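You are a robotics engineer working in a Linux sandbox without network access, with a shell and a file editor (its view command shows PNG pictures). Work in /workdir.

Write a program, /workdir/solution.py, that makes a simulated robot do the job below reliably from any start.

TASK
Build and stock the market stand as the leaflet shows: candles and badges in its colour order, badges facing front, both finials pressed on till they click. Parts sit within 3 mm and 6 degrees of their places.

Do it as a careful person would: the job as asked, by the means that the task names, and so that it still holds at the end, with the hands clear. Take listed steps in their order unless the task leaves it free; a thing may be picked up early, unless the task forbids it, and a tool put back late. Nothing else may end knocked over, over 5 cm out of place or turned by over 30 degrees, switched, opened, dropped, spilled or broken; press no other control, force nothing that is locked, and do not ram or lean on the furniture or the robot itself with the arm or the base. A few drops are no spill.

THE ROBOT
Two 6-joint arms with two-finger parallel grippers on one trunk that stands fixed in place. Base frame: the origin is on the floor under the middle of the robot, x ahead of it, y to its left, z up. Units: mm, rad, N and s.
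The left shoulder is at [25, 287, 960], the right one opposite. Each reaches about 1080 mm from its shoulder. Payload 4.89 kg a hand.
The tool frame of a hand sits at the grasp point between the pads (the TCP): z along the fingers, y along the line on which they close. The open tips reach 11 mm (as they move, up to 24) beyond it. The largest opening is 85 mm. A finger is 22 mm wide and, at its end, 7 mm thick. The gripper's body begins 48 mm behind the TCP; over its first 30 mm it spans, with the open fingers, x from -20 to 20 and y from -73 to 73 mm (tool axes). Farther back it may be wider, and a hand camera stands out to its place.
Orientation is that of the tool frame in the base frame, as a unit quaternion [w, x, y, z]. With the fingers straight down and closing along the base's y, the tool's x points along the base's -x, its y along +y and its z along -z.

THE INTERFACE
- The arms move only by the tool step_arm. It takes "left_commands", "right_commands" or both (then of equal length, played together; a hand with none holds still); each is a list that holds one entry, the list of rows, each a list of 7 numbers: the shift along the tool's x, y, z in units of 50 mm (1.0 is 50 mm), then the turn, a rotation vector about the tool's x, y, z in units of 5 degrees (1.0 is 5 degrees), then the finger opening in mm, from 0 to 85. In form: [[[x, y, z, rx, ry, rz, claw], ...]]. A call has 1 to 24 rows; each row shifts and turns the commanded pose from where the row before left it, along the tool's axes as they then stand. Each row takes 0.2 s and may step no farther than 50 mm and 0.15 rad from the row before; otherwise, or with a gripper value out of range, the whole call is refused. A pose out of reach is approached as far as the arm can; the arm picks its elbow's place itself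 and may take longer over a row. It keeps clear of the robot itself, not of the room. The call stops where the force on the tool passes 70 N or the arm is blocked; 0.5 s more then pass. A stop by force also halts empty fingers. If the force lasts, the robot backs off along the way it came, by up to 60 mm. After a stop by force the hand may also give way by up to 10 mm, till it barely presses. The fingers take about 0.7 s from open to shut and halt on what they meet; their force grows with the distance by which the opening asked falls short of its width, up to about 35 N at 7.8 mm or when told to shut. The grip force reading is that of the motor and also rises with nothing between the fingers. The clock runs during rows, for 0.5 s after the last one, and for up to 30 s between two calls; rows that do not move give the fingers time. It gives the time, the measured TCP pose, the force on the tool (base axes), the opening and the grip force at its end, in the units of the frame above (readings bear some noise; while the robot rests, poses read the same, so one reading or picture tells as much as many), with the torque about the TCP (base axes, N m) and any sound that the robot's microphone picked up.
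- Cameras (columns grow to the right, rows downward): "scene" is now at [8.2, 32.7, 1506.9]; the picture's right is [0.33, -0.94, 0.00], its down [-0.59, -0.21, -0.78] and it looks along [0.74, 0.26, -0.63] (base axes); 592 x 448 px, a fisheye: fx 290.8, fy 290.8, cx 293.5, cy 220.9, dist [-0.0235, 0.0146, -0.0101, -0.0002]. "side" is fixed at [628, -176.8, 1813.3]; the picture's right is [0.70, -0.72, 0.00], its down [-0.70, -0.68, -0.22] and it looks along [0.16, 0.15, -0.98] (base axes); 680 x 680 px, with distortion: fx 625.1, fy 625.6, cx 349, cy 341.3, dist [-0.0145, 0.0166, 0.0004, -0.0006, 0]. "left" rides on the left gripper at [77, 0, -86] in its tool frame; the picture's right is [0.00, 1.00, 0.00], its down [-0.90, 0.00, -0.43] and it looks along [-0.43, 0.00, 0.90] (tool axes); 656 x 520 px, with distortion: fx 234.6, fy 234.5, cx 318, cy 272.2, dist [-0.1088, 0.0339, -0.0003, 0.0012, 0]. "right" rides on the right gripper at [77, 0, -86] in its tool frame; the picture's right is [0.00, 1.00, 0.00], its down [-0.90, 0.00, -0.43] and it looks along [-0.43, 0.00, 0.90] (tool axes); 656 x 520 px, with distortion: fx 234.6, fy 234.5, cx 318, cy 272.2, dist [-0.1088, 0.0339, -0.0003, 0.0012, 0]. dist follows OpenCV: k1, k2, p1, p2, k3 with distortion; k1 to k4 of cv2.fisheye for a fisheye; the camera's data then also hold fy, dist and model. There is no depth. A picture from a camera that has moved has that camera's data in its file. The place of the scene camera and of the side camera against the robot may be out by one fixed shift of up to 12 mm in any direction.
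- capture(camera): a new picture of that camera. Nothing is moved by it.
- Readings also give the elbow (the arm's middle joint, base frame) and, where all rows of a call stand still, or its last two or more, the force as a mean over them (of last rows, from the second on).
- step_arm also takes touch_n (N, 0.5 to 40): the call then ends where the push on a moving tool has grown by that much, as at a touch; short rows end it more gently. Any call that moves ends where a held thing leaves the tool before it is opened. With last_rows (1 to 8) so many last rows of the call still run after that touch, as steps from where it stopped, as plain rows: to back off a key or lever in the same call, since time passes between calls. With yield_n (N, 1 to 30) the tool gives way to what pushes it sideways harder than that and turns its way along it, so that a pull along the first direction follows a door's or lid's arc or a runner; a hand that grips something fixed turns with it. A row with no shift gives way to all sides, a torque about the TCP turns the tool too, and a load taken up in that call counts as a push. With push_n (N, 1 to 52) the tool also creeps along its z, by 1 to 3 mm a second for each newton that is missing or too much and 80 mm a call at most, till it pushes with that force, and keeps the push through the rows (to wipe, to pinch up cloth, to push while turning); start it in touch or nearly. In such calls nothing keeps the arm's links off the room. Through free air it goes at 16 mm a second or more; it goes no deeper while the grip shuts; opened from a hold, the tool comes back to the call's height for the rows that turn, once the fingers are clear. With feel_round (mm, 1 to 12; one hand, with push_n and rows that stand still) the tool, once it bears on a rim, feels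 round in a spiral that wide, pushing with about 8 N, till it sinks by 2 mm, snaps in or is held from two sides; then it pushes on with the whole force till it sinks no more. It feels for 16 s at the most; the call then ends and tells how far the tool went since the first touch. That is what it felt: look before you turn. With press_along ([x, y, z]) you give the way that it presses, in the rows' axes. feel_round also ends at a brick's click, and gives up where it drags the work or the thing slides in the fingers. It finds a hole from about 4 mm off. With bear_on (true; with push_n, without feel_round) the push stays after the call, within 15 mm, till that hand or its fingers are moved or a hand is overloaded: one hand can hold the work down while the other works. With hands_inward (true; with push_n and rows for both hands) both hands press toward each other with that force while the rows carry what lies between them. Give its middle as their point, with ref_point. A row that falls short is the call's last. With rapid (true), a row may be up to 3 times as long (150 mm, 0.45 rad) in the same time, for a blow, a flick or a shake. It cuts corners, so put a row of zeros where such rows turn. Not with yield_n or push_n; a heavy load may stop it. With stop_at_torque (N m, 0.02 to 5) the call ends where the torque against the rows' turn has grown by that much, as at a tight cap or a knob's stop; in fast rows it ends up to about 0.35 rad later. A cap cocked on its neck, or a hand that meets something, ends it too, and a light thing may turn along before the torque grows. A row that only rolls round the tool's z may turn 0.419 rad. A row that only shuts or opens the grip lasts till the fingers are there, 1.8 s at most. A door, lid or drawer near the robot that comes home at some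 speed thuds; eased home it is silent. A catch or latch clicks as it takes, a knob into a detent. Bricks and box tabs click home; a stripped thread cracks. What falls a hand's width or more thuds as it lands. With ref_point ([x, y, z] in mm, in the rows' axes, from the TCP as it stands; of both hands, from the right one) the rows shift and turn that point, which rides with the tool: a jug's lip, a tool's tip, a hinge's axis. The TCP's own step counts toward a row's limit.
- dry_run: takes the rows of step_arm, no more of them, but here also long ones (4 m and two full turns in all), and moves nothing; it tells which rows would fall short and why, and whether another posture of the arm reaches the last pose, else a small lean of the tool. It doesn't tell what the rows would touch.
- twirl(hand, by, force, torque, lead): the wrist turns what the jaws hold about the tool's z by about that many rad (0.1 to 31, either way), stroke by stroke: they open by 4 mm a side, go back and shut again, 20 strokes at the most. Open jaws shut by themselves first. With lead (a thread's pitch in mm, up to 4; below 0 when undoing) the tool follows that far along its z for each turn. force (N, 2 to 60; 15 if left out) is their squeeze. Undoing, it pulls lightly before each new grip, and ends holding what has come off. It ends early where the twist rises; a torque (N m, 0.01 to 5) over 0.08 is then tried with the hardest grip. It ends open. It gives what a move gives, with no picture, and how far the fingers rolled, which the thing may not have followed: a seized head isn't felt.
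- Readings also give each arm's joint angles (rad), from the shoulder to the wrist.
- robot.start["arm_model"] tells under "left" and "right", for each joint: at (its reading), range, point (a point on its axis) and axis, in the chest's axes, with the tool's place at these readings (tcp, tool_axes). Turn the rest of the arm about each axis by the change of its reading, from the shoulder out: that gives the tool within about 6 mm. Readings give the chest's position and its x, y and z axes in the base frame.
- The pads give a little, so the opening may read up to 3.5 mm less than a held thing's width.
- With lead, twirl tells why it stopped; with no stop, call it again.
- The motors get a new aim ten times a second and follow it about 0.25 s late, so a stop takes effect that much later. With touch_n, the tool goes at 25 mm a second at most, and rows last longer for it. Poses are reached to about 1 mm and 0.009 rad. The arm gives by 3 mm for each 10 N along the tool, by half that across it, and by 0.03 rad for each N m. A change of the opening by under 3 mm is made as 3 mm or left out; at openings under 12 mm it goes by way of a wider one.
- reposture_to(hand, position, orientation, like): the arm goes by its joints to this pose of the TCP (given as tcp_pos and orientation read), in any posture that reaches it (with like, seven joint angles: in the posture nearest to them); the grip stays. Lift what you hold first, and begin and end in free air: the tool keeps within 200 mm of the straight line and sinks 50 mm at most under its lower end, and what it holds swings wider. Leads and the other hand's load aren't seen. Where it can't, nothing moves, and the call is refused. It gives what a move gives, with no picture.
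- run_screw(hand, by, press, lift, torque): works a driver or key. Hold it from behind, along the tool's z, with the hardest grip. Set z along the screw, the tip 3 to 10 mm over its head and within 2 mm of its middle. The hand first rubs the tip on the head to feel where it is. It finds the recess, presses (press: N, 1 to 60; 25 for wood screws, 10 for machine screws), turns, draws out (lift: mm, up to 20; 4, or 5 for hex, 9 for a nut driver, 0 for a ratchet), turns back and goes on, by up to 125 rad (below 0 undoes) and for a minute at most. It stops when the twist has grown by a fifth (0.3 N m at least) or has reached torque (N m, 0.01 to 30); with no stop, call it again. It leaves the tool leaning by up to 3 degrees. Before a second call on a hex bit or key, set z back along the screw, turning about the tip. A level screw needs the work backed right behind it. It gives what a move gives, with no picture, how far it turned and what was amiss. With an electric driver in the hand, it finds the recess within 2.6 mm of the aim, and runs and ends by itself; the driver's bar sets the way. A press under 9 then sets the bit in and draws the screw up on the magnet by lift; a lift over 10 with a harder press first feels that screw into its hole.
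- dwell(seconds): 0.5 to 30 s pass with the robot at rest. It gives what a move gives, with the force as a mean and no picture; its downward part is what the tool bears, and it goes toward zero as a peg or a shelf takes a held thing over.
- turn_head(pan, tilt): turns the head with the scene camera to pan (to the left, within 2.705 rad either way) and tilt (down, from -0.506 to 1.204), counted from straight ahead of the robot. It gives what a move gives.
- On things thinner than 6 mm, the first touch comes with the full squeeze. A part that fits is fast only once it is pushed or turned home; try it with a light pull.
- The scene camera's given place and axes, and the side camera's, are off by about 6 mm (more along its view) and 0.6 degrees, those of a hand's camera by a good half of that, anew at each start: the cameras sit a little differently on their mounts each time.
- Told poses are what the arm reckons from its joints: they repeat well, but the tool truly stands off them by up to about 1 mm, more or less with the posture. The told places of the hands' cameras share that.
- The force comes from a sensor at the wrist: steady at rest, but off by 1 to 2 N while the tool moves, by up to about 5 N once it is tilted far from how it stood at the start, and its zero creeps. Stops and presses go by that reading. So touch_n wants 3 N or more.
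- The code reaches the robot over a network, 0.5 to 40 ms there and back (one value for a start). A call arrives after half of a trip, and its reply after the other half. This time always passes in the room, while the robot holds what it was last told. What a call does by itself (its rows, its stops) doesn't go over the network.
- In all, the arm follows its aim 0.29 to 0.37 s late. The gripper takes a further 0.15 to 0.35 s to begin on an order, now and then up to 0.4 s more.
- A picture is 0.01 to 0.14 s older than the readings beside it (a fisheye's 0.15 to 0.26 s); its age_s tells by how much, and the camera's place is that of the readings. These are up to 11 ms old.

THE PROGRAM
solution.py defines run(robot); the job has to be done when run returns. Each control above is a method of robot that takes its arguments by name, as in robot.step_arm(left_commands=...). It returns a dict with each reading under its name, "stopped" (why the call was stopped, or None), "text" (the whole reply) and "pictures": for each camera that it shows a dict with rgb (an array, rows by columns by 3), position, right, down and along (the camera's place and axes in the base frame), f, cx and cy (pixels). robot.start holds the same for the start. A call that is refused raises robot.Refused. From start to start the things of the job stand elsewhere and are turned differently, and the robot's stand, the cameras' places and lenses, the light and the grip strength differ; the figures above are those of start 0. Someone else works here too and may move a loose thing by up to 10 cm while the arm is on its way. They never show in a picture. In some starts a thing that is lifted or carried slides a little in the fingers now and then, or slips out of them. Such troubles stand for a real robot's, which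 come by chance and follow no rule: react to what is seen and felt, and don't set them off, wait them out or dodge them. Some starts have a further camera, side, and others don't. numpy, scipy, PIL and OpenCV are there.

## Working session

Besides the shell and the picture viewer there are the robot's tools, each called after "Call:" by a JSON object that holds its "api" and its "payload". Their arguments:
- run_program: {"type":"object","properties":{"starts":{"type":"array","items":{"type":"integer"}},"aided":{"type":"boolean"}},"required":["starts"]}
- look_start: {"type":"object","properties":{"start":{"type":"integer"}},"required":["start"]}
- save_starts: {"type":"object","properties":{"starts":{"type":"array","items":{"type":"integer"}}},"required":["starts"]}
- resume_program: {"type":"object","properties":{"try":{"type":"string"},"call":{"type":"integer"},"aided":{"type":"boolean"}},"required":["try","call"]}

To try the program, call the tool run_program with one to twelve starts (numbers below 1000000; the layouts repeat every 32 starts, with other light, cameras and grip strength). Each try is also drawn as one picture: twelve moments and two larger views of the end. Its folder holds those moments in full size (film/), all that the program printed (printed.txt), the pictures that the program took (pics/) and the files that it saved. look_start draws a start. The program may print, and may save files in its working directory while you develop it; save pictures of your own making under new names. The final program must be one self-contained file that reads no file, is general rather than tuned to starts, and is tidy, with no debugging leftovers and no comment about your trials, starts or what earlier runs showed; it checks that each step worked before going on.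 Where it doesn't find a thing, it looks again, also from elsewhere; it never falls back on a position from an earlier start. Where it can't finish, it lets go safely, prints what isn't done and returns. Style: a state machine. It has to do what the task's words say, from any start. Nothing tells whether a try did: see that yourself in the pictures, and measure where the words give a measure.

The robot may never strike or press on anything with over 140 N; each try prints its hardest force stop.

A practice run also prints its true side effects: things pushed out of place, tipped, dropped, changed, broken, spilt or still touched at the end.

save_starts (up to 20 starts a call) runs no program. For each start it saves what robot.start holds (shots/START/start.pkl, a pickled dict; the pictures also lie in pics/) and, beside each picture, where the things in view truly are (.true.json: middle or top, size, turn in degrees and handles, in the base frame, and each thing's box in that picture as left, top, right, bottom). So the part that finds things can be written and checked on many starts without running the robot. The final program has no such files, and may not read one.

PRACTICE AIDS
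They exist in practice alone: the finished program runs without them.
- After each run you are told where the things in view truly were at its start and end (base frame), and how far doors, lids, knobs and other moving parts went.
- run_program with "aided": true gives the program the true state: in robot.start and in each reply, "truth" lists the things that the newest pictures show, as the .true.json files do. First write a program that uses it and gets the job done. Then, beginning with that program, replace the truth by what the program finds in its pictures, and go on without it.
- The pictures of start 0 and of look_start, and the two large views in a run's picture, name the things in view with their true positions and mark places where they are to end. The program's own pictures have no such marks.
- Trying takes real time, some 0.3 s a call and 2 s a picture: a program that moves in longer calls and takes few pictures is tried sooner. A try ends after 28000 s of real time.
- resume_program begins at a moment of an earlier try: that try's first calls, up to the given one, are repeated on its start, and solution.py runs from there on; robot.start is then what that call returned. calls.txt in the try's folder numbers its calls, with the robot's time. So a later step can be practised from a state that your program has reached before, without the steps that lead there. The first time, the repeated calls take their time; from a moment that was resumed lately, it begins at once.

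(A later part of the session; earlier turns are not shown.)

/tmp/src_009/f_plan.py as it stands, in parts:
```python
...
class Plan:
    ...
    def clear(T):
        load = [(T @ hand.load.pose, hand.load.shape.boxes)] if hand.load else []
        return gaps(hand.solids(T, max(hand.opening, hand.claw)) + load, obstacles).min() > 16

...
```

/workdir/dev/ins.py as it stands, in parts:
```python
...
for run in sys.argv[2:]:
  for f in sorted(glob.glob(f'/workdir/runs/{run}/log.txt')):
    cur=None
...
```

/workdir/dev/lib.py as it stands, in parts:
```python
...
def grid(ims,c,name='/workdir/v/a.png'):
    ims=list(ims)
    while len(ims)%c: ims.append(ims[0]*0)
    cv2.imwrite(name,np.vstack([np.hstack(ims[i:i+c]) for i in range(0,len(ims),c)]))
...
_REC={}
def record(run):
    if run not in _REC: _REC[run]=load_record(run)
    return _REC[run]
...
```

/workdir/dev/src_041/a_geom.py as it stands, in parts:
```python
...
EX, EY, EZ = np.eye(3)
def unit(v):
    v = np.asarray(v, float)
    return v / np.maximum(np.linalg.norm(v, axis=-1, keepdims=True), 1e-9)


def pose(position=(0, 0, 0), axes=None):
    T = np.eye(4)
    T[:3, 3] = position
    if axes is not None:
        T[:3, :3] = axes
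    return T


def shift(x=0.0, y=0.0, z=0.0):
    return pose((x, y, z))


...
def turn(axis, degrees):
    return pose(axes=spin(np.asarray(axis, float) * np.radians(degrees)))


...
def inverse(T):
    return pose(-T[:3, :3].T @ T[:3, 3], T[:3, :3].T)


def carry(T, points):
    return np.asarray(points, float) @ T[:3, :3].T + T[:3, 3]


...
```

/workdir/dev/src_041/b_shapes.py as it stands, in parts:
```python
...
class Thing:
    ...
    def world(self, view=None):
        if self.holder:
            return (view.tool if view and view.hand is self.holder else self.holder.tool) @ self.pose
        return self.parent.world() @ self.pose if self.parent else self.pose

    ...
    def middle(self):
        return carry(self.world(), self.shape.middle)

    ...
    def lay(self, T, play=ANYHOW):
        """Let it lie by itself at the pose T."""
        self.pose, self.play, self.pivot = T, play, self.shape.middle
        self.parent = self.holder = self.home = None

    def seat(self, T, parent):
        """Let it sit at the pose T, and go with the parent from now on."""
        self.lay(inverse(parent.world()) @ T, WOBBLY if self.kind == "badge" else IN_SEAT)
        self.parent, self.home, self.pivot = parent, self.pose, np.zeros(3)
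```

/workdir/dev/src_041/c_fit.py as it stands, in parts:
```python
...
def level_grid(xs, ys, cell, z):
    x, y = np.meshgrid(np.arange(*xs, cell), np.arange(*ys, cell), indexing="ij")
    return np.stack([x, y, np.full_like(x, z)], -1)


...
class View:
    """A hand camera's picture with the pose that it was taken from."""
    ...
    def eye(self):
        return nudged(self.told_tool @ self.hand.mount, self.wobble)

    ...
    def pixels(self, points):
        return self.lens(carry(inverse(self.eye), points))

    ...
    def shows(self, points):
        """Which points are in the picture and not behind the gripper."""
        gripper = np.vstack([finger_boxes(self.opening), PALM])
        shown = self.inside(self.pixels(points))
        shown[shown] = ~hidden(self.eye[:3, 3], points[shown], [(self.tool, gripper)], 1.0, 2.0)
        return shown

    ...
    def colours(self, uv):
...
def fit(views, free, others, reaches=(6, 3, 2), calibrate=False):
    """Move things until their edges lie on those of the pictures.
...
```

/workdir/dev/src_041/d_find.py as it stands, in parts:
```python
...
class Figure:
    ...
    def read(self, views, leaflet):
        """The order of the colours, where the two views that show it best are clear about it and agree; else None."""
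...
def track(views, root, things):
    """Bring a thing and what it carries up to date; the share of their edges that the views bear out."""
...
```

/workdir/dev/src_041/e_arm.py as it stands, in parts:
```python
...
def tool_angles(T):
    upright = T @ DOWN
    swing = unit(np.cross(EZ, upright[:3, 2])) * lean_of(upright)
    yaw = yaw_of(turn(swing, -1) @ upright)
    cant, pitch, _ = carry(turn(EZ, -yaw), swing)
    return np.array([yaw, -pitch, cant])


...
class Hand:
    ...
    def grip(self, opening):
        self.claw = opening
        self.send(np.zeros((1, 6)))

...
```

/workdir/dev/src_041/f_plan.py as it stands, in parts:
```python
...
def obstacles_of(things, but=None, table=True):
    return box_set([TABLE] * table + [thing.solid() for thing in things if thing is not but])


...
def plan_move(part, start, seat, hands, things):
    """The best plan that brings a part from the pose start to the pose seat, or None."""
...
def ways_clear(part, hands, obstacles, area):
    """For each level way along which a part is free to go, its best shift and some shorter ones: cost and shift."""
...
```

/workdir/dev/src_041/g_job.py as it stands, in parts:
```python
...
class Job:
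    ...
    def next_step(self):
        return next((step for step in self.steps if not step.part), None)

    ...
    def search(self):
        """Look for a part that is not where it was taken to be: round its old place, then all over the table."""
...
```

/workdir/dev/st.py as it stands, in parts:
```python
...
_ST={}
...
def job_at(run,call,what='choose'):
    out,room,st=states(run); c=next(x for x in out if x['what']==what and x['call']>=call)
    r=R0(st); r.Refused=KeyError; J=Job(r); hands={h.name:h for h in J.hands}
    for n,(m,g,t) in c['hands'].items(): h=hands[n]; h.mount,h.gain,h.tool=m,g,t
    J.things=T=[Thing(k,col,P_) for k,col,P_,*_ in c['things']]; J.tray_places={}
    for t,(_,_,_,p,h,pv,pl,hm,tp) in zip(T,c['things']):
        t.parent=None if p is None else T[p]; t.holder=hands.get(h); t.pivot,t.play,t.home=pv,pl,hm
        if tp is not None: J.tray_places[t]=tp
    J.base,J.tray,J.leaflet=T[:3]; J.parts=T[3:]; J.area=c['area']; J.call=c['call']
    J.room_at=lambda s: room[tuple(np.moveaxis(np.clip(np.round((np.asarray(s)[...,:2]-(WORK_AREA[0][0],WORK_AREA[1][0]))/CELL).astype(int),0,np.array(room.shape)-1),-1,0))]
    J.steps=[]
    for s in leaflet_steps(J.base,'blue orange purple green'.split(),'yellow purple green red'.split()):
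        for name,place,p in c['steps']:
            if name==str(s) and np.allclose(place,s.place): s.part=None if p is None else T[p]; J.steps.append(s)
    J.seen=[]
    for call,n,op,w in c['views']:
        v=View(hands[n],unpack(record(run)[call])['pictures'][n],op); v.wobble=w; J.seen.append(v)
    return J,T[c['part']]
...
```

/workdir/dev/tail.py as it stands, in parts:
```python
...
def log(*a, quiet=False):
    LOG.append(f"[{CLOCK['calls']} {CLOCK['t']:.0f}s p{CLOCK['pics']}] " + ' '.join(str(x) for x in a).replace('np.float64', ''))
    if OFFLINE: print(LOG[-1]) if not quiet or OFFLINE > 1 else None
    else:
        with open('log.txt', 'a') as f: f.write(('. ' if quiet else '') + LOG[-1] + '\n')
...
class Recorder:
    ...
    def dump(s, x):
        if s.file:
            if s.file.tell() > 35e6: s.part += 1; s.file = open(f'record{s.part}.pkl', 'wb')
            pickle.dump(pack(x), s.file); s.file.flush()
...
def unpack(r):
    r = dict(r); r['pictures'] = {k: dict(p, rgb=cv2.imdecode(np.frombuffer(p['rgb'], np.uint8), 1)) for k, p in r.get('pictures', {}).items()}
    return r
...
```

View /workdir/v/a.png

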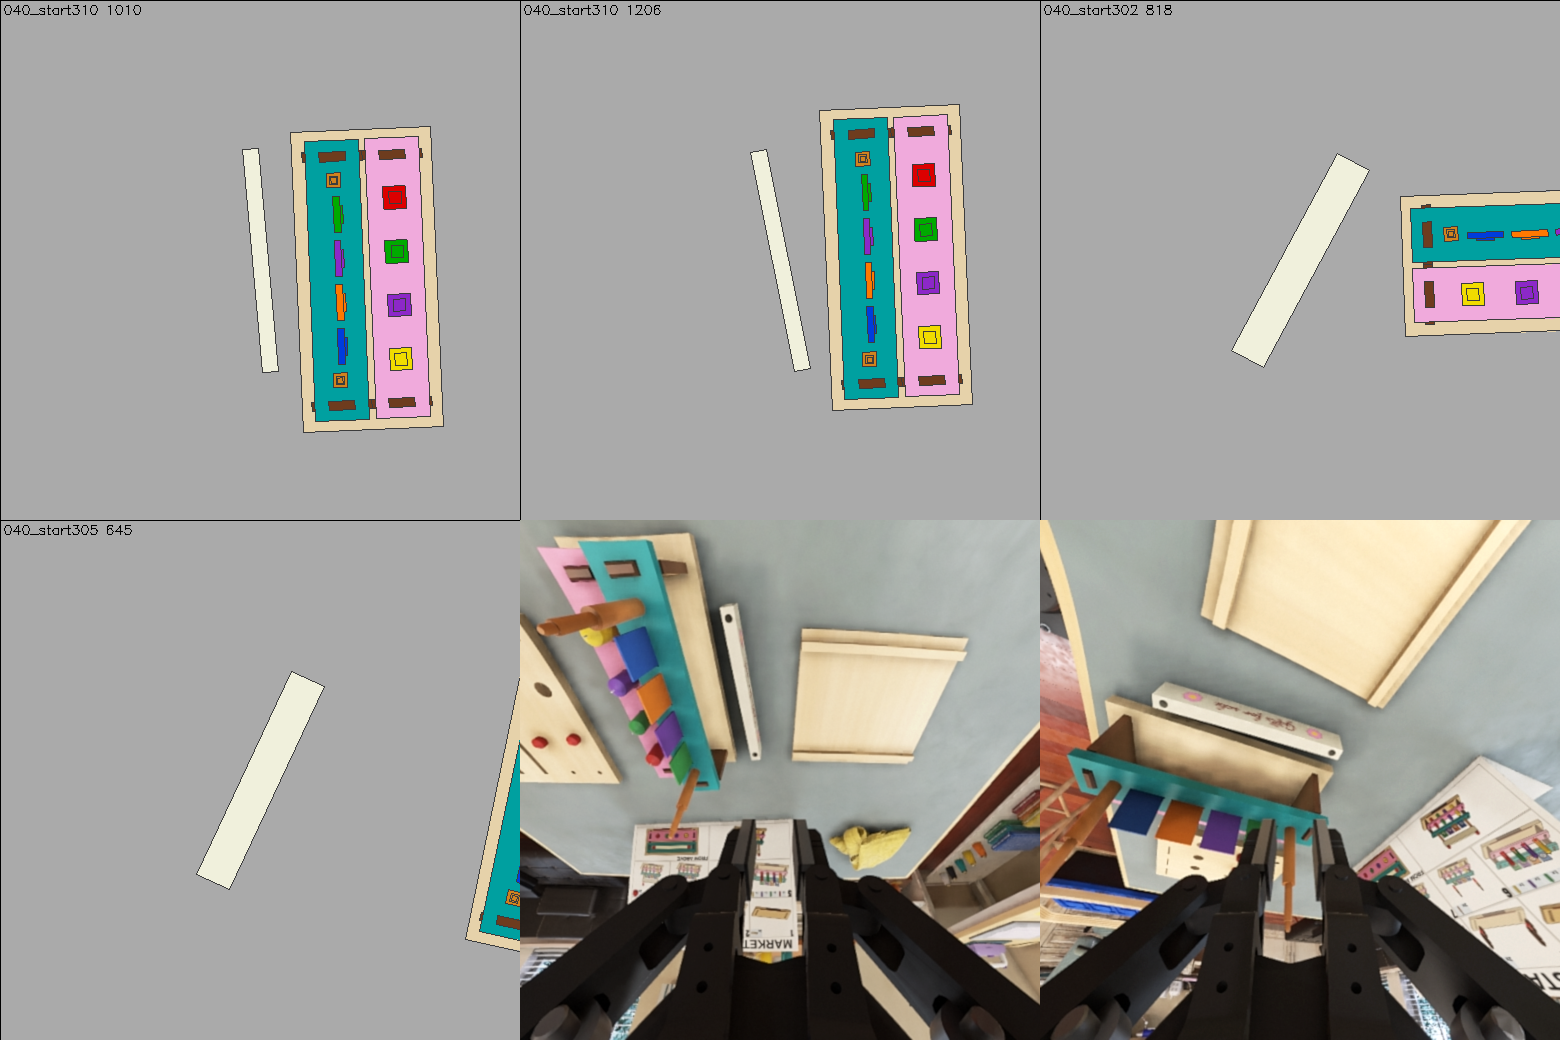

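```bash
cd /workdir; grep -n "nudge l\|nudge r\|found" runs/040_start310/log.txt | tail -16 | cut -c1-200; cat > /tmp/u3.py <<'E'
exec(open('/workdir/dev/st.py').read())
import time
J,b=job_at('040_start310',1010,'choose')
step=J.next_step(); P0=b.pose.copy()
for dy in (0,6,12,18,24,30,40):
    b.pose=shift(y=dy)@P0
    p=plan_move(b,b.world(),step.seat(),J.hands,J.things)
    print(dy,p and (round(p.cost,1),p.hand.name,p.grip.pose[:3,3].round(),tool_angles(p.grip.pose).round()))
b.pose=P0
ob=obstacles_of(J.things,but=b)
for c,d in sorted(ways_clear(b,J.hands,ob,J.area),key=lambda o:o[0])[:12]: print(round(c,1),d.round())
E
python /tmp/u3.py
```

```text
873:[874 1626s p209] found [930.7 -26.  746. ] [ 0.3  1.  -0. ] [-0.2  0.  -1. ]
876:[878 1658s p209] nudge right [ 0. 12.  0.] [ 0. 12.  0.] [17.  0.  0.] False [0.4 0.2 0.6] [-0.6 -1.4 -1.7]
983:[1010 1893s p242] found [773.1 146.1 757.8] [0. 0. 1.] [-0.1  1.  -0. ]
986:[1014 1921s p242] nudge left [-68.  -0.   0.] [-68.  -0.   0.] [-15.7  -6.5   0. ] False [-0.2  0.3 -0.6] [-1.  -0.7  0.2]
1028:[1039 1978s p251] found [773.  146.2 757.8] [0. 0. 1.] [-0.1  1.  -0. ]
1031:[1043 2002s p251] nudge left [-112.   12.    0.] [-112.   12.    0.] [-15.7   6.5   0. ] False [-0.2  0.2  0.3] [-1.3  0.3  0.4]
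1039:[1066 2064s p257] nudge left [-90.  -0.   0.] [-90.  -0.   0.] [17.  0.  0.] False [ 0.2 -0.4  0.4] [-1.5 -0.4  0.2]
1047:[1088 2117s p263] nudge left [-112.   12.    0.] [-112.   12.    0.] [-15.7   6.5   0. ] False [-0.2  0.  -0.3] [-1.7  0.1  1. ]
1055:[1110 2174s p269] nudge left [-112.   12.    0.] [-112.   12.    0.] [-15.7   6.5   0. ] False [-0.4 -0.7 -0.3] [-1.6  0.   0. ]
1063:[1128 2209s p273] nudge left [-67.  12.  -0.] [-67.  12.  -0.] [ 6.5 15.7  0. ] False [0.1 0.4 0.3] [-1.7  0.6  0.6]
1105:[1153 2266s p282] found [751.8 152.8 757.7] [0. 0. 1.] [-0.2  1.  -0. ]
1108:[1157 2292s p282] nudge left [-90.  12.  -0.] [-90.  12.  -0.] [-12.  12.   0.] False [-0.1  0.1 -0.5] [-1.5  0.   0.9]
1150:[1182 2350s p291] found [751.7 153.3 757.8] [0. 0. 1.] [-0.2  1.  -0. ]
1153:[1186 2374s p291] nudge left [-67.  12.  -0.] [-67.  12.  -0.] [-6.5 15.7  0. ] False [-0.  -0.4  0.2] [-1.3  0.7  0.9]
1195:[1206 2411s p298] found [751.6 154.7 757.7] [-0.  0.  1.] [-0.2  1.  -0. ]
1198:[1211 2435s p298] nudge left [-90.  -0.   0.] [-90.  -0.   0.] [12. 12.  0.] False [-0.2  0.3  0. ] [-0.2 -0.2  0.6]
0 None
6 None
12 None
18 None
24 (np.float64(3.3), 'left', array([48.,  0., 40.]), array([0., 8., 0.]))
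30 (np.float64(0.6), 'left', array([23.,  0., 40.]), array([0., 8., 0.]))
40 (np.float64(0.0), 'left', array([-2.,  0., 40.]), array([0., 8., 0.]))
30.3 [8. 8. 0.]
30.3 [ 5. 11.  0.]
30.3 [ 0. 12.  0.]
30.3 [-5. 11.  0.]
30.3 [-8.  8.  0.]
30.3 [-11.   5.   0.]
30.4 [11.  5.  0.]
30.6 [-12.   0.   0.]
30.7 [12.  0.  0.]
31.1 [-11.  -5.   0.]
31.2 [11. -5.  0.]
31.7 [ 8. -8.  0.]
```

```bash
cd /workdir; grep -n "\] inspect" runs/040_start30{0,4,6,7}/log.txt runs/040_start311/log.txt | cut -c1-70; cat dev/lib.py | head -40; cat > /tmp/u4.py <<'E'
exec(open('/workdir/dev/st.py').read())
import re
ims=[]; data={}
for s in (300,304,306,307,311,302,305):
    run=f'040_start{s}'
    call=int(re.search(r'\[(\d+) \d+s p\d+\] inspect',open(f'/workdir/runs/{run}/log.txt').read()).group(1))
    J,_=job_at(run,call,'choose')
    rec=record(run); views=[]
    for c in range(call,call-16,-1):
        r=unpack(rec[c])
        for n,p in (r.get('pictures') or {}).items():
            if n in('left','right') and len(views)<3: views.append(View(J.left if n=='left' else J.right,p,20))
    print(run,call,len(views),round(track(views,J.base,J.things),2))
    data[run]=(J.things,views)
    for st in J.steps[4:8]:
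        b=st.part
        def q(v): e=v.eye[:3,3]-b.middle(); return -(unit(e)@b.world()[:3,1])/np.linalg.norm(e)
        v=max(views,key=q)
        g=level_grid((10,46.1),(-18,18.1),.2,0.)[::-1]; P_=np.stack([g[...,1],g[...,2]-5,g[...,0]],-1)
        im=np.clip(v.colours(v.pixels(carry(b.world(),P_))),0,255).astype(np.uint8)[:,:,::-1].copy()
        e=v.eye[:3,3]-b.middle()
        cv2.putText(im,f'{s} {np.linalg.norm(e):.0f} {-unit(e)@b.world()[:3,1]:.2f}',(2,12),0,.4,(255,255,255)); ims.append(im)
    _REC.clear()
grid(ims,8)
E
python /tmp/u4.py
```

```text
runs/040_start300/log.txt:791:[950 1610s p196] inspect [(0.7, (0.6)), 
runs/040_start304/log.txt:665:[754 1112s p153] inspect [(0.8, (0.7)), 
runs/040_start306/log.txt:625:[686 1056s p148] inspect [(0.9, (0.6)), 
runs/040_start307/log.txt:787:[930 1391s p189] inspect [(0.6, (0.6)), 
runs/040_start311/log.txt:728:[813 1289s p173] inspect [(0.8, (0.8)), 
import glob,pickle,sys,os,json,time
def source(skip=()): return ''.join(open(f).read() for f in sorted(glob.glob('/workdir/src/*.py')) if os.path.basename(f)[0] not in skip)
exec(compile(source(),'src','exec'))
np.set_printoptions(suppress=True,precision=2,linewidth=200)
class FakeRobot:
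    def __init__(s,n): s.start=pickle.load(open(f'/workdir/shots/{n%32}/start.pkl','rb'))
def truth(n):
    th={}
    for f in glob.glob(f'/workdir/shots/{n%32}/pics/*.true.json'):
        for t in json.load(open(f))['things']: th[(t['name'],tuple(t['centre']))]=t
    return [th[k] for k in sorted(th)]
def draw(v,things,k=2,allt=None):
    im=cv2.resize(np.clip(v.rgb[:,:,::-1],0,255).astype(np.uint8),None,fx=k,fy=k,interpolation=cv2.INTER_CUBIC)
    for m in matches_of([v],things,allt or things,2):
        e,w,loc=m.errors()
        for p,ee in zip(v.lens(loc),e):
            c=(0,255,0) if abs(ee)<.5 else (0,200,255) if abs(ee)<1.2 else (0,0,255)
            cv2.circle(im,tuple(np.round(((p+.5)*k-.5)*8).astype(int)),7,c,-1,cv2.LINE_AA,3)
    return im
def grid(ims,c,name='/workdir/v/a.png'):
    ims=list(ims)
    while len(ims)%c: ims.append(ims[0]*0)
    cv2.imwrite(name,np.vstack([np.hstack(ims[i:i+c]) for i in range(0,len(ims),c)]))
def P(x,y,z,yaw=0): return shift(x,y,z)@turn(EZ,yaw)
class R0:
    def __init__(s,st): s.start=st
SURV=[1,5,6,9,12,15,17,21,26,27,28,30]
def survey(n):
    st,sh=pickle.load(open(f'/workdir/runs/007_start{n}/shots.pkl','rb')); r=R0(st)
    H={k:Hand(r,k) for k in('left','right')}
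    return H,[View(H[s['cam']],s,s['opening']) for s in sh]
KIND={'stall stand base':('base','wood'),'badge shelf':('badge shelf','teal'),'candle shelf':('candle shelf','pink'),'stall sign':('sign','cream')}
def true_things(n):
    out={}
    for t in truth(n):
        if t['name'] in KIND:
            k,c=KIND[t['name']]; x,y,z=t['centre']; T=P(x,y,z-t['size'][2]/2,t['yaw'])
            if k=='base': T=T@shift(0,1,0)
            out[k]=Thing(k,c,T); out[k].tilt=t['tilt']
    c=np.array([t['centre'] for t in truth(n) if t['name']=='stall candle']); yaw=[t['yaw'] for t in truth(n) if t['name']=='stall candle'][0]
040_start300 950 3 0.85
040_start304 754 3 0.86
040_start306 686 3 0.86
040_start307 930 3 0.85
040_start311 813 3 0.86
040_start302 759 3 0.85
040_start305 607 3 0.87
```

View /workdir/v/a.png

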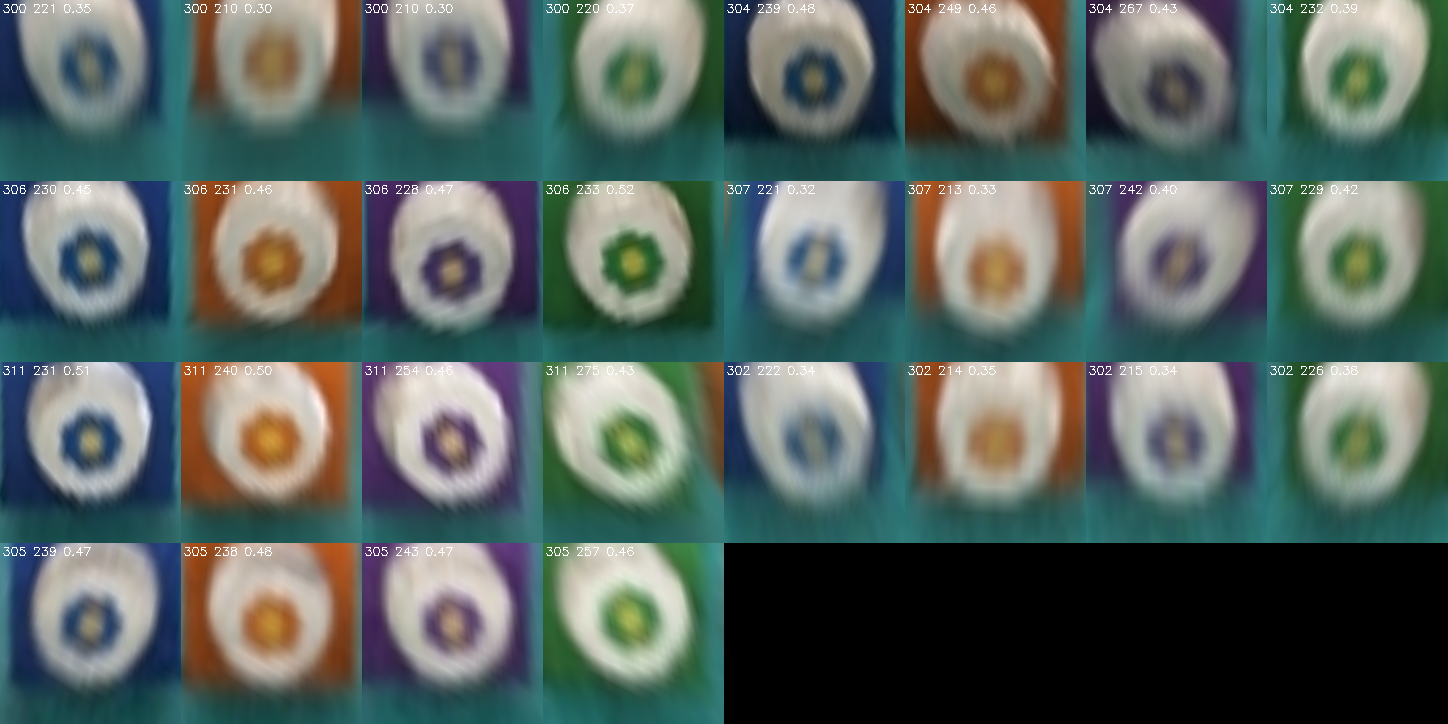

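```bash
cd /workdir; cat > /tmp/u5.py <<'E'
# collect (part pose, views) for all loose badges and signs that were sought
exec(open('/workdir/dev/st.py').read())
D=[]
for f in sorted(glob.glob('/workdir/dev/st/*.pkl')):
    run=os.path.basename(f)[:-4]
    if not os.path.exists(f'/workdir/runs/{run}/record.pkl'): continue
    out=pickle.load(open(f,'rb'))[0]
    for a,c in zip(out,out[1:]):
        t=c['things'][c['part']]
        if a['what']=='seek' and c['what']=='choose' and t[3] is None and (t[0]=='sign' or t[0]=='badge' and t[2][2,1]<.3):
            try: J,b=job_at(run,a['call'],'seek')
            except Exception as e: print(run,e); continue
            b.lay(t[2]); fit(J.seen,{b:(.01,)*6},J.things,(3,2))
            faces=[shift(0,-5,28)] if t[0]=='badge' else [turn(EZ,y)@shift(0,-8,18) for y in(0,180)]
            w,h=(18,18) if t[0]=='badge' else (64,18)
            tiles=[]
            for v in J.seen:
                for F in faces:
                    T=b.world()@F@turn(EX,90); e=carry(inverse(T),v.eye[:3,3])
                    if unit(e)[2]<.15: continue
                    pts=carry(T,level_grid((-w,w+.1),(-h,h+.1),.25,0.))
                    tiles.append((np.linalg.norm(e),unit(e)[2],v.shows(pts[::8,::8].reshape(-1,3)).mean(),v.colours(v.pixels(pts)).astype(np.float16)))
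            D.append((run,a['call'],t[0],t[1],t[2],tiles))
    _REC.clear(); _ST.clear()
pickle.dump(D,open('/tmp/prints.pkl','wb')); print(len(D))
E
time python /tmp/u5.py
cat > /tmp/u6.py <<'E'
import pickle,numpy as np,cv2
D=pickle.load(open('/tmp/prints.pkl','rb'))
d=[x for x in D if x[0]=='040_start302' and x[2]=='sign'][0]
im=np.mean([t[3].astype(np.float32)[...,1]/np.percentile(t[3][...,1].astype(np.float32),80) for t in d[5][-3:]],0)
b=cv2.GaussianBlur(im,(0,0),6); a=b[::-1,::-1]-b
for _ in range(12):
    i,j=np.unravel_index(a.argmax(),a.shape); print((i/4-64,j/4-18),round(a[i,j],2)); a[max(i-16,0):i+17,max(j-16,0):j+17]=0
E
python /tmp/u6.py
```

```text
90
(np.float64(8.75), np.float64(0.0)) 0.35
(np.float64(43.75), np.float64(-2.0)) 0.3
(np.float64(-21.25), np.float64(4.5)) 0.29
(np.float64(-29.0), np.float64(-6.25)) 0.25
(np.float64(-39.75), np.float64(8.75)) 0.24
(np.float64(-4.25), np.float64(-6.75)) 0.23
(np.float64(-20.5), np.float64(8.75)) 0.22
(np.float64(-20.0), np.float64(-3.0)) 0.21
(np.float64(-25.75), np.float64(9.5)) 0.21
(np.float64(-45.25), np.float64(8.0)) 0.21
(np.float64(-1.75), np.float64(9.25)) 0.21
(np.float64(-28.75), np.float64(-2.0)) 0.2
real	0m54.111s
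user	0m50.583s
sys	0m2.736s
```

```bash
cd /workdir; cat > /tmp/u7.py <<'E'
import pickle,numpy as np,cv2,sys
from scipy.ndimage import map_coordinates
D=pickle.load(open('/tmp/prints.pkl','rb'))
a=np.arange(7)*2*np.pi/7; F=np.c_[np.cos(a),np.sin(a)]
INK=np.array([(9,0),(44,-2),(-21,4.5),(-29,-6),(-40,9),(-4,-7),(-20,9),(-20,-3),(-26,9.5),(-45,8),(-2,9)])
PR={'badge':(5.3*F,-6.6*F,18),'sign':(INK,-INK,64)}
sh=np.stack(np.meshgrid(np.arange(-4,4.1,.4),np.arange(-4,4.1,.4)),-1).reshape(-1,1,2)
out={'badge':[],'sign':[]}
for run,call,kind,col,T,tiles in D:
    ink,bare,w=PR[kind]; res=[]
    for dist,c,shown,im in tiles:
        if c<.4 or shown<.9: continue
        m=im.astype(np.float32).min(2); r=[]
        for way in(1,-1):
            d,l=[map_coordinates(m,((sh+way*s+(w,18))*4).transpose(2,0,1),order=1).mean(1) for s in(ink,bare)]
            q=(l-d)/(l+d+1); r.append((q.max(),sh[q.argmax(),0]))
        res.append((r[0][0]-r[1][0],max(r,key=lambda o:o[0])[1],dist,c,im))
    s=sum(r[0] for r in res)
    print(run,call,kind,col,T[2,:3].round(1),'%.2f'%s,' '.join('%.2f@%d/%.1f'%(r[0],r[2],r[3]) for r in res[-6:]))
    if res:
        im=np.clip(max(res,key=lambda r:r[3]/r[2])[4],0,255).astype(np.uint8).transpose(1,0,2)[::-1,:,::-1].copy()
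        cv2.putText(im,'%.2f'%s,(2,12),0,.45,(0,0,0)); out[kind].append((s,im))
def grid(ims,c):
    ims=[i for _,i in sorted(ims,key=lambda o:o[0])]
    while len(ims)%c: ims.append(ims[0]*0)
    return np.vstack([np.hstack(ims[i:i+c]) for i in range(0,len(ims),c)])
A,B=grid(out['badge'],11),grid(out['sign'],3)
cv2.imwrite('/workdir/v/a.png',np.vstack([A,np.pad(B,((0,0),(0,A.shape[1]-B.shape[1]),(0,0)))]))
E
python /tmp/u7.py | awk 'NR%2==1' | cut -c1-170
```

```text
015_start152 239 badge blue [ 0. -1. -0.] 1.21 0.11@265/0.9 0.11@263/1.0 0.13@261/1.0 0.29@179/1.0 0.25@180/1.0 0.31@180/1.0
015_start152 572 badge purple [ 0. -1.  0.] 1.11 0.11@264/0.9 0.11@262/1.0 0.12@260/1.0 0.26@179/1.0 0.24@179/1.0 0.27@178/1.0
015_start152 919 badge green [-0. -1.  0.] 0.93 0.09@260/1.0 0.08@261/1.0 0.12@257/1.0 0.21@180/1.0 0.19@180/1.0 0.23@178/1.0
015_start152 1064 badge green [ 0. -1.  0.] 0.91 0.09@259/1.0 0.08@260/1.0 0.12@256/1.0 0.20@179/1.0 0.19@179/1.0 0.22@179/1.0
015_start153 346 badge orange [ 0. -1.  0.] 1.53 0.19@268/0.9 0.19@266/1.0 0.23@266/1.0 0.32@184/0.9 0.27@186/0.9 0.33@185/0.9
015_start153 587 badge green [-0. -1.  0.] 1.34 0.20@294/1.0 0.14@308/0.8 0.13@307/0.8 0.31@186/0.9 0.25@186/0.9 0.32@186/0.9
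015_start154 309 badge orange [-1.   0.3  0. ] 0.00 
015_start154 379 badge orange [-0. -1. -0.] -1.25 -0.10@339/0.9 -0.09@495/0.7 -0.05@531/0.7 -0.36@180/0.9 -0.24@179/0.9 -0.34@180/0.9
015_start154 782 badge green [ 0. -1.  0.] 1.40 0.20@265/0.9 0.21@261/1.0 0.23@262/1.0 0.28@179/0.9 0.23@180/0.9 0.26@181/0.9
015_start155 213 badge blue [ 0. -1.  0.] 1.72 0.23@267/0.9 0.22@263/1.0 0.26@263/1.0 0.37@181/0.9 0.27@182/0.9 0.38@182/0.9
015_start155 660 badge purple [ 0. -1.  0.] 1.37 0.19@293/1.0 0.12@304/0.8 0.15@303/0.8 0.29@182/0.9 0.27@181/0.9 0.35@181/0.9
015_start156 226 badge blue [-0. -1.  0.] 1.78 0.23@272/0.9 0.28@259/1.0 0.18@275/0.9 0.37@183/0.9 0.35@184/0.9 0.37@183/0.9
015_start156 493 badge orange [ 0. -1.  0.] 1.46 0.19@268/0.9 0.11@265/1.0 0.19@264/1.0 0.35@182/0.9 0.29@182/0.9 0.34@182/0.9
015_start156 784 badge green [ 0. -1.  0.] 1.41 0.17@269/0.9 0.17@264/1.0 0.20@265/1.0 0.30@182/0.9 0.26@183/0.9 0.32@184/0.9
015_start157 645 badge purple [ 0.5 -0.1  0.8] 0.00 
015_start157 889 badge green [-0.  -0.9  0.4] 1.59 0.27@257/1.0 0.23@263/0.9 0.16@262/0.9 0.33@186/1.0 0.29@186/0.9 0.31@186/0.9
017_start161 550 badge purple [-0. -1.  0.] 1.36 0.15@293/1.0 0.13@291/1.0 0.14@291/1.0 0.33@184/0.9 0.27@186/0.9 0.34@186/0.9
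017_start162 253 badge orange [-0.  -0.9  0.5] 1.21 0.12@324/0.8 0.17@294/0.9 0.17@295/0.9 0.32@186/0.9 0.30@187/0.7 0.12@187/1.0
017_start162 610 badge green [-0. -1.  0.] 1.29 0.12@326/0.9 0.11@294/0.9 0.17@293/1.0 0.30@185/0.9 0.27@185/0.9 0.32@184/0.9
017_start163 474 badge blue [-0. -1.  0.] 1.08 0.13@279/1.0 0.16@274/1.0 0.11@282/1.0 0.23@199/0.9 0.20@200/0.9 0.25@200/0.9
017_start163 776 badge green [ 0. -1.  0.] 0.93 0.09@275/0.9 0.16@258/1.0 0.06@303/0.9 0.22@185/0.9 0.18@185/0.9 0.22@186/0.9
017_start164 456 badge purple [-0. -1.  0.] 0.84 0.08@273/0.9 0.08@269/1.0 0.10@269/1.0 0.21@188/0.9 0.17@188/0.9 0.20@188/0.9
023_start192 637 sign cream [ 0.  -0.9  0.4] 0.52 0.07@300/0.8 0.06@254/0.9 0.09@248/0.9 0.13@189/0.9 0.04@172/0.9 0.13@167/0.7
023_start192 736 sign cream [0. 1. 0.] 1.20 0.17@260/0.9 0.19@246/1.0 0.18@244/1.0 0.16@205/0.8 0.24@165/0.9 0.26@164/0.9
023_start194 575 sign cream [-0.1 -0.   1. ] 0.53 0.17@288/0.5 0.35@286/0.5
023_start197 681 sign cream [ 0. -1.  0.] -1.30 -0.20@269/1.0 -0.23@263/1.0 -0.20@273/1.0 -0.22@209/0.9 -0.26@187/0.9 -0.20@203/0.9
023_start198 684 sign cream [-0.1  1.   0. ] 1.29 0.19@285/0.8 0.21@277/0.9 0.22@257/1.0 0.20@205/0.8 0.25@186/0.9 0.23@186/0.9
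023_start199 664 sign cream [0. 1. 0.] 1.27 0.14@375/0.9 0.20@336/0.9 0.20@288/0.9 0.21@206/0.9 0.28@190/0.9 0.25@188/0.9
023_start199 719 sign cream [-0. -1.  0.] 1.46 0.20@276/0.9 0.24@267/1.0 0.24@264/1.0 0.24@206/0.9 0.28@189/0.9 0.25@189/0.9
023_start199 769 sign cream [ 0.  1. -0.] 1.38 0.20@278/0.9 0.23@267/1.0 0.22@265/1.0 0.23@206/0.9 0.26@189/0.9 0.23@190/0.9
023_start199 853 sign cream [0. 1. 0.] 1.42 0.19@281/0.9 0.24@266/1.0 0.22@267/1.0 0.24@206/0.9 0.28@189/0.9 0.25@189/0.9
040_start301 377 badge green [-0. -1.  0.] 1.08 0.15@294/1.0 0.09@306/0.8 0.12@308/0.8 0.23@184/0.9 0.23@184/0.9 0.27@184/0.9
040_start301 432 badge green [ 0. -1.  0.] 1.25 0.14@273/0.9 0.17@264/1.0 0.19@271/0.9 0.27@184/0.9 0.21@185/0.9 0.28@185/0.9
040_start301 486 badge green [-0. -1.  0.] 1.19 0.14@273/0.9 0.12@275/0.9 0.17@261/1.0 0.26@184/0.9 0.22@184/0.9 0.28@184/0.9
040_start302 269 badge orange [ 0. -1.  0.] 1.23 0.13@270/0.9 0.13@266/1.0 0.14@266/1.0 0.30@184/0.9 0.23@185/0.9 0.30@187/0.9
040_start302 842 sign cream [-0. -1. -0.] 1.23 0.19@267/0.9 0.20@262/0.9 0.20@252/1.0 0.18@198/0.8 0.23@198/0.8 0.22@173/0.9
040_start302 979 sign cream [ 0.1 -1.   0. ] 1.26 0.20@269/1.0 0.20@268/0.9 0.20@253/1.0 0.20@198/0.9 0.25@199/0.9 0.21@175/0.9
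040_start305 739 sign cream [ 0. -1. -0.] -1.41 -0.21@260/0.9 -0.20@260/0.9 -0.25@245/1.0 -0.22@192/0.8 -0.22@186/0.9 -0.31@168/0.9
040_start307 293 badge orange [ 0.2 -0.9  0.3] -0.70 -0.03@328/0.7 -0.07@334/0.9 -0.01@365/0.6 -0.06@189/0.9 -0.30@190/1.0 -0.23@190/0.8
040_start308 278 badge orange [ 0.  -0.9 -0.4] 1.01 0.14@273/0.9 0.14@269/0.8 0.11@275/1.0 0.24@194/0.8 0.20@194/0.7 0.18@193/1.0
040_start310 348 badge purple [-0. -1.  0.] 1.46 0.16@267/0.9 0.17@263/1.0 0.20@263/1.0 0.32@181/0.9 0.28@181/0.9 0.33@181/0.9
040_start310 416 badge purple [-0. -1.  0.] 1.47 0.17@274/0.9 0.26@258/1.0 0.14@284/0.9 0.32@182/0.9 0.25@182/0.9 0.32@182/0.9
040_start310 502 badge purple [-0.1 -0.9 -0.4] 1.14 0.16@265/0.9 0.19@259/0.9 0.10@271/1.0 0.26@186/0.9 0.23@187/0.8 0.20@186/1.0
040_start310 1039 sign cream [-0. -0.  1.] 0.00 
040_start310 1182 sign cream [-0. -0.  1.] 0.00 
```

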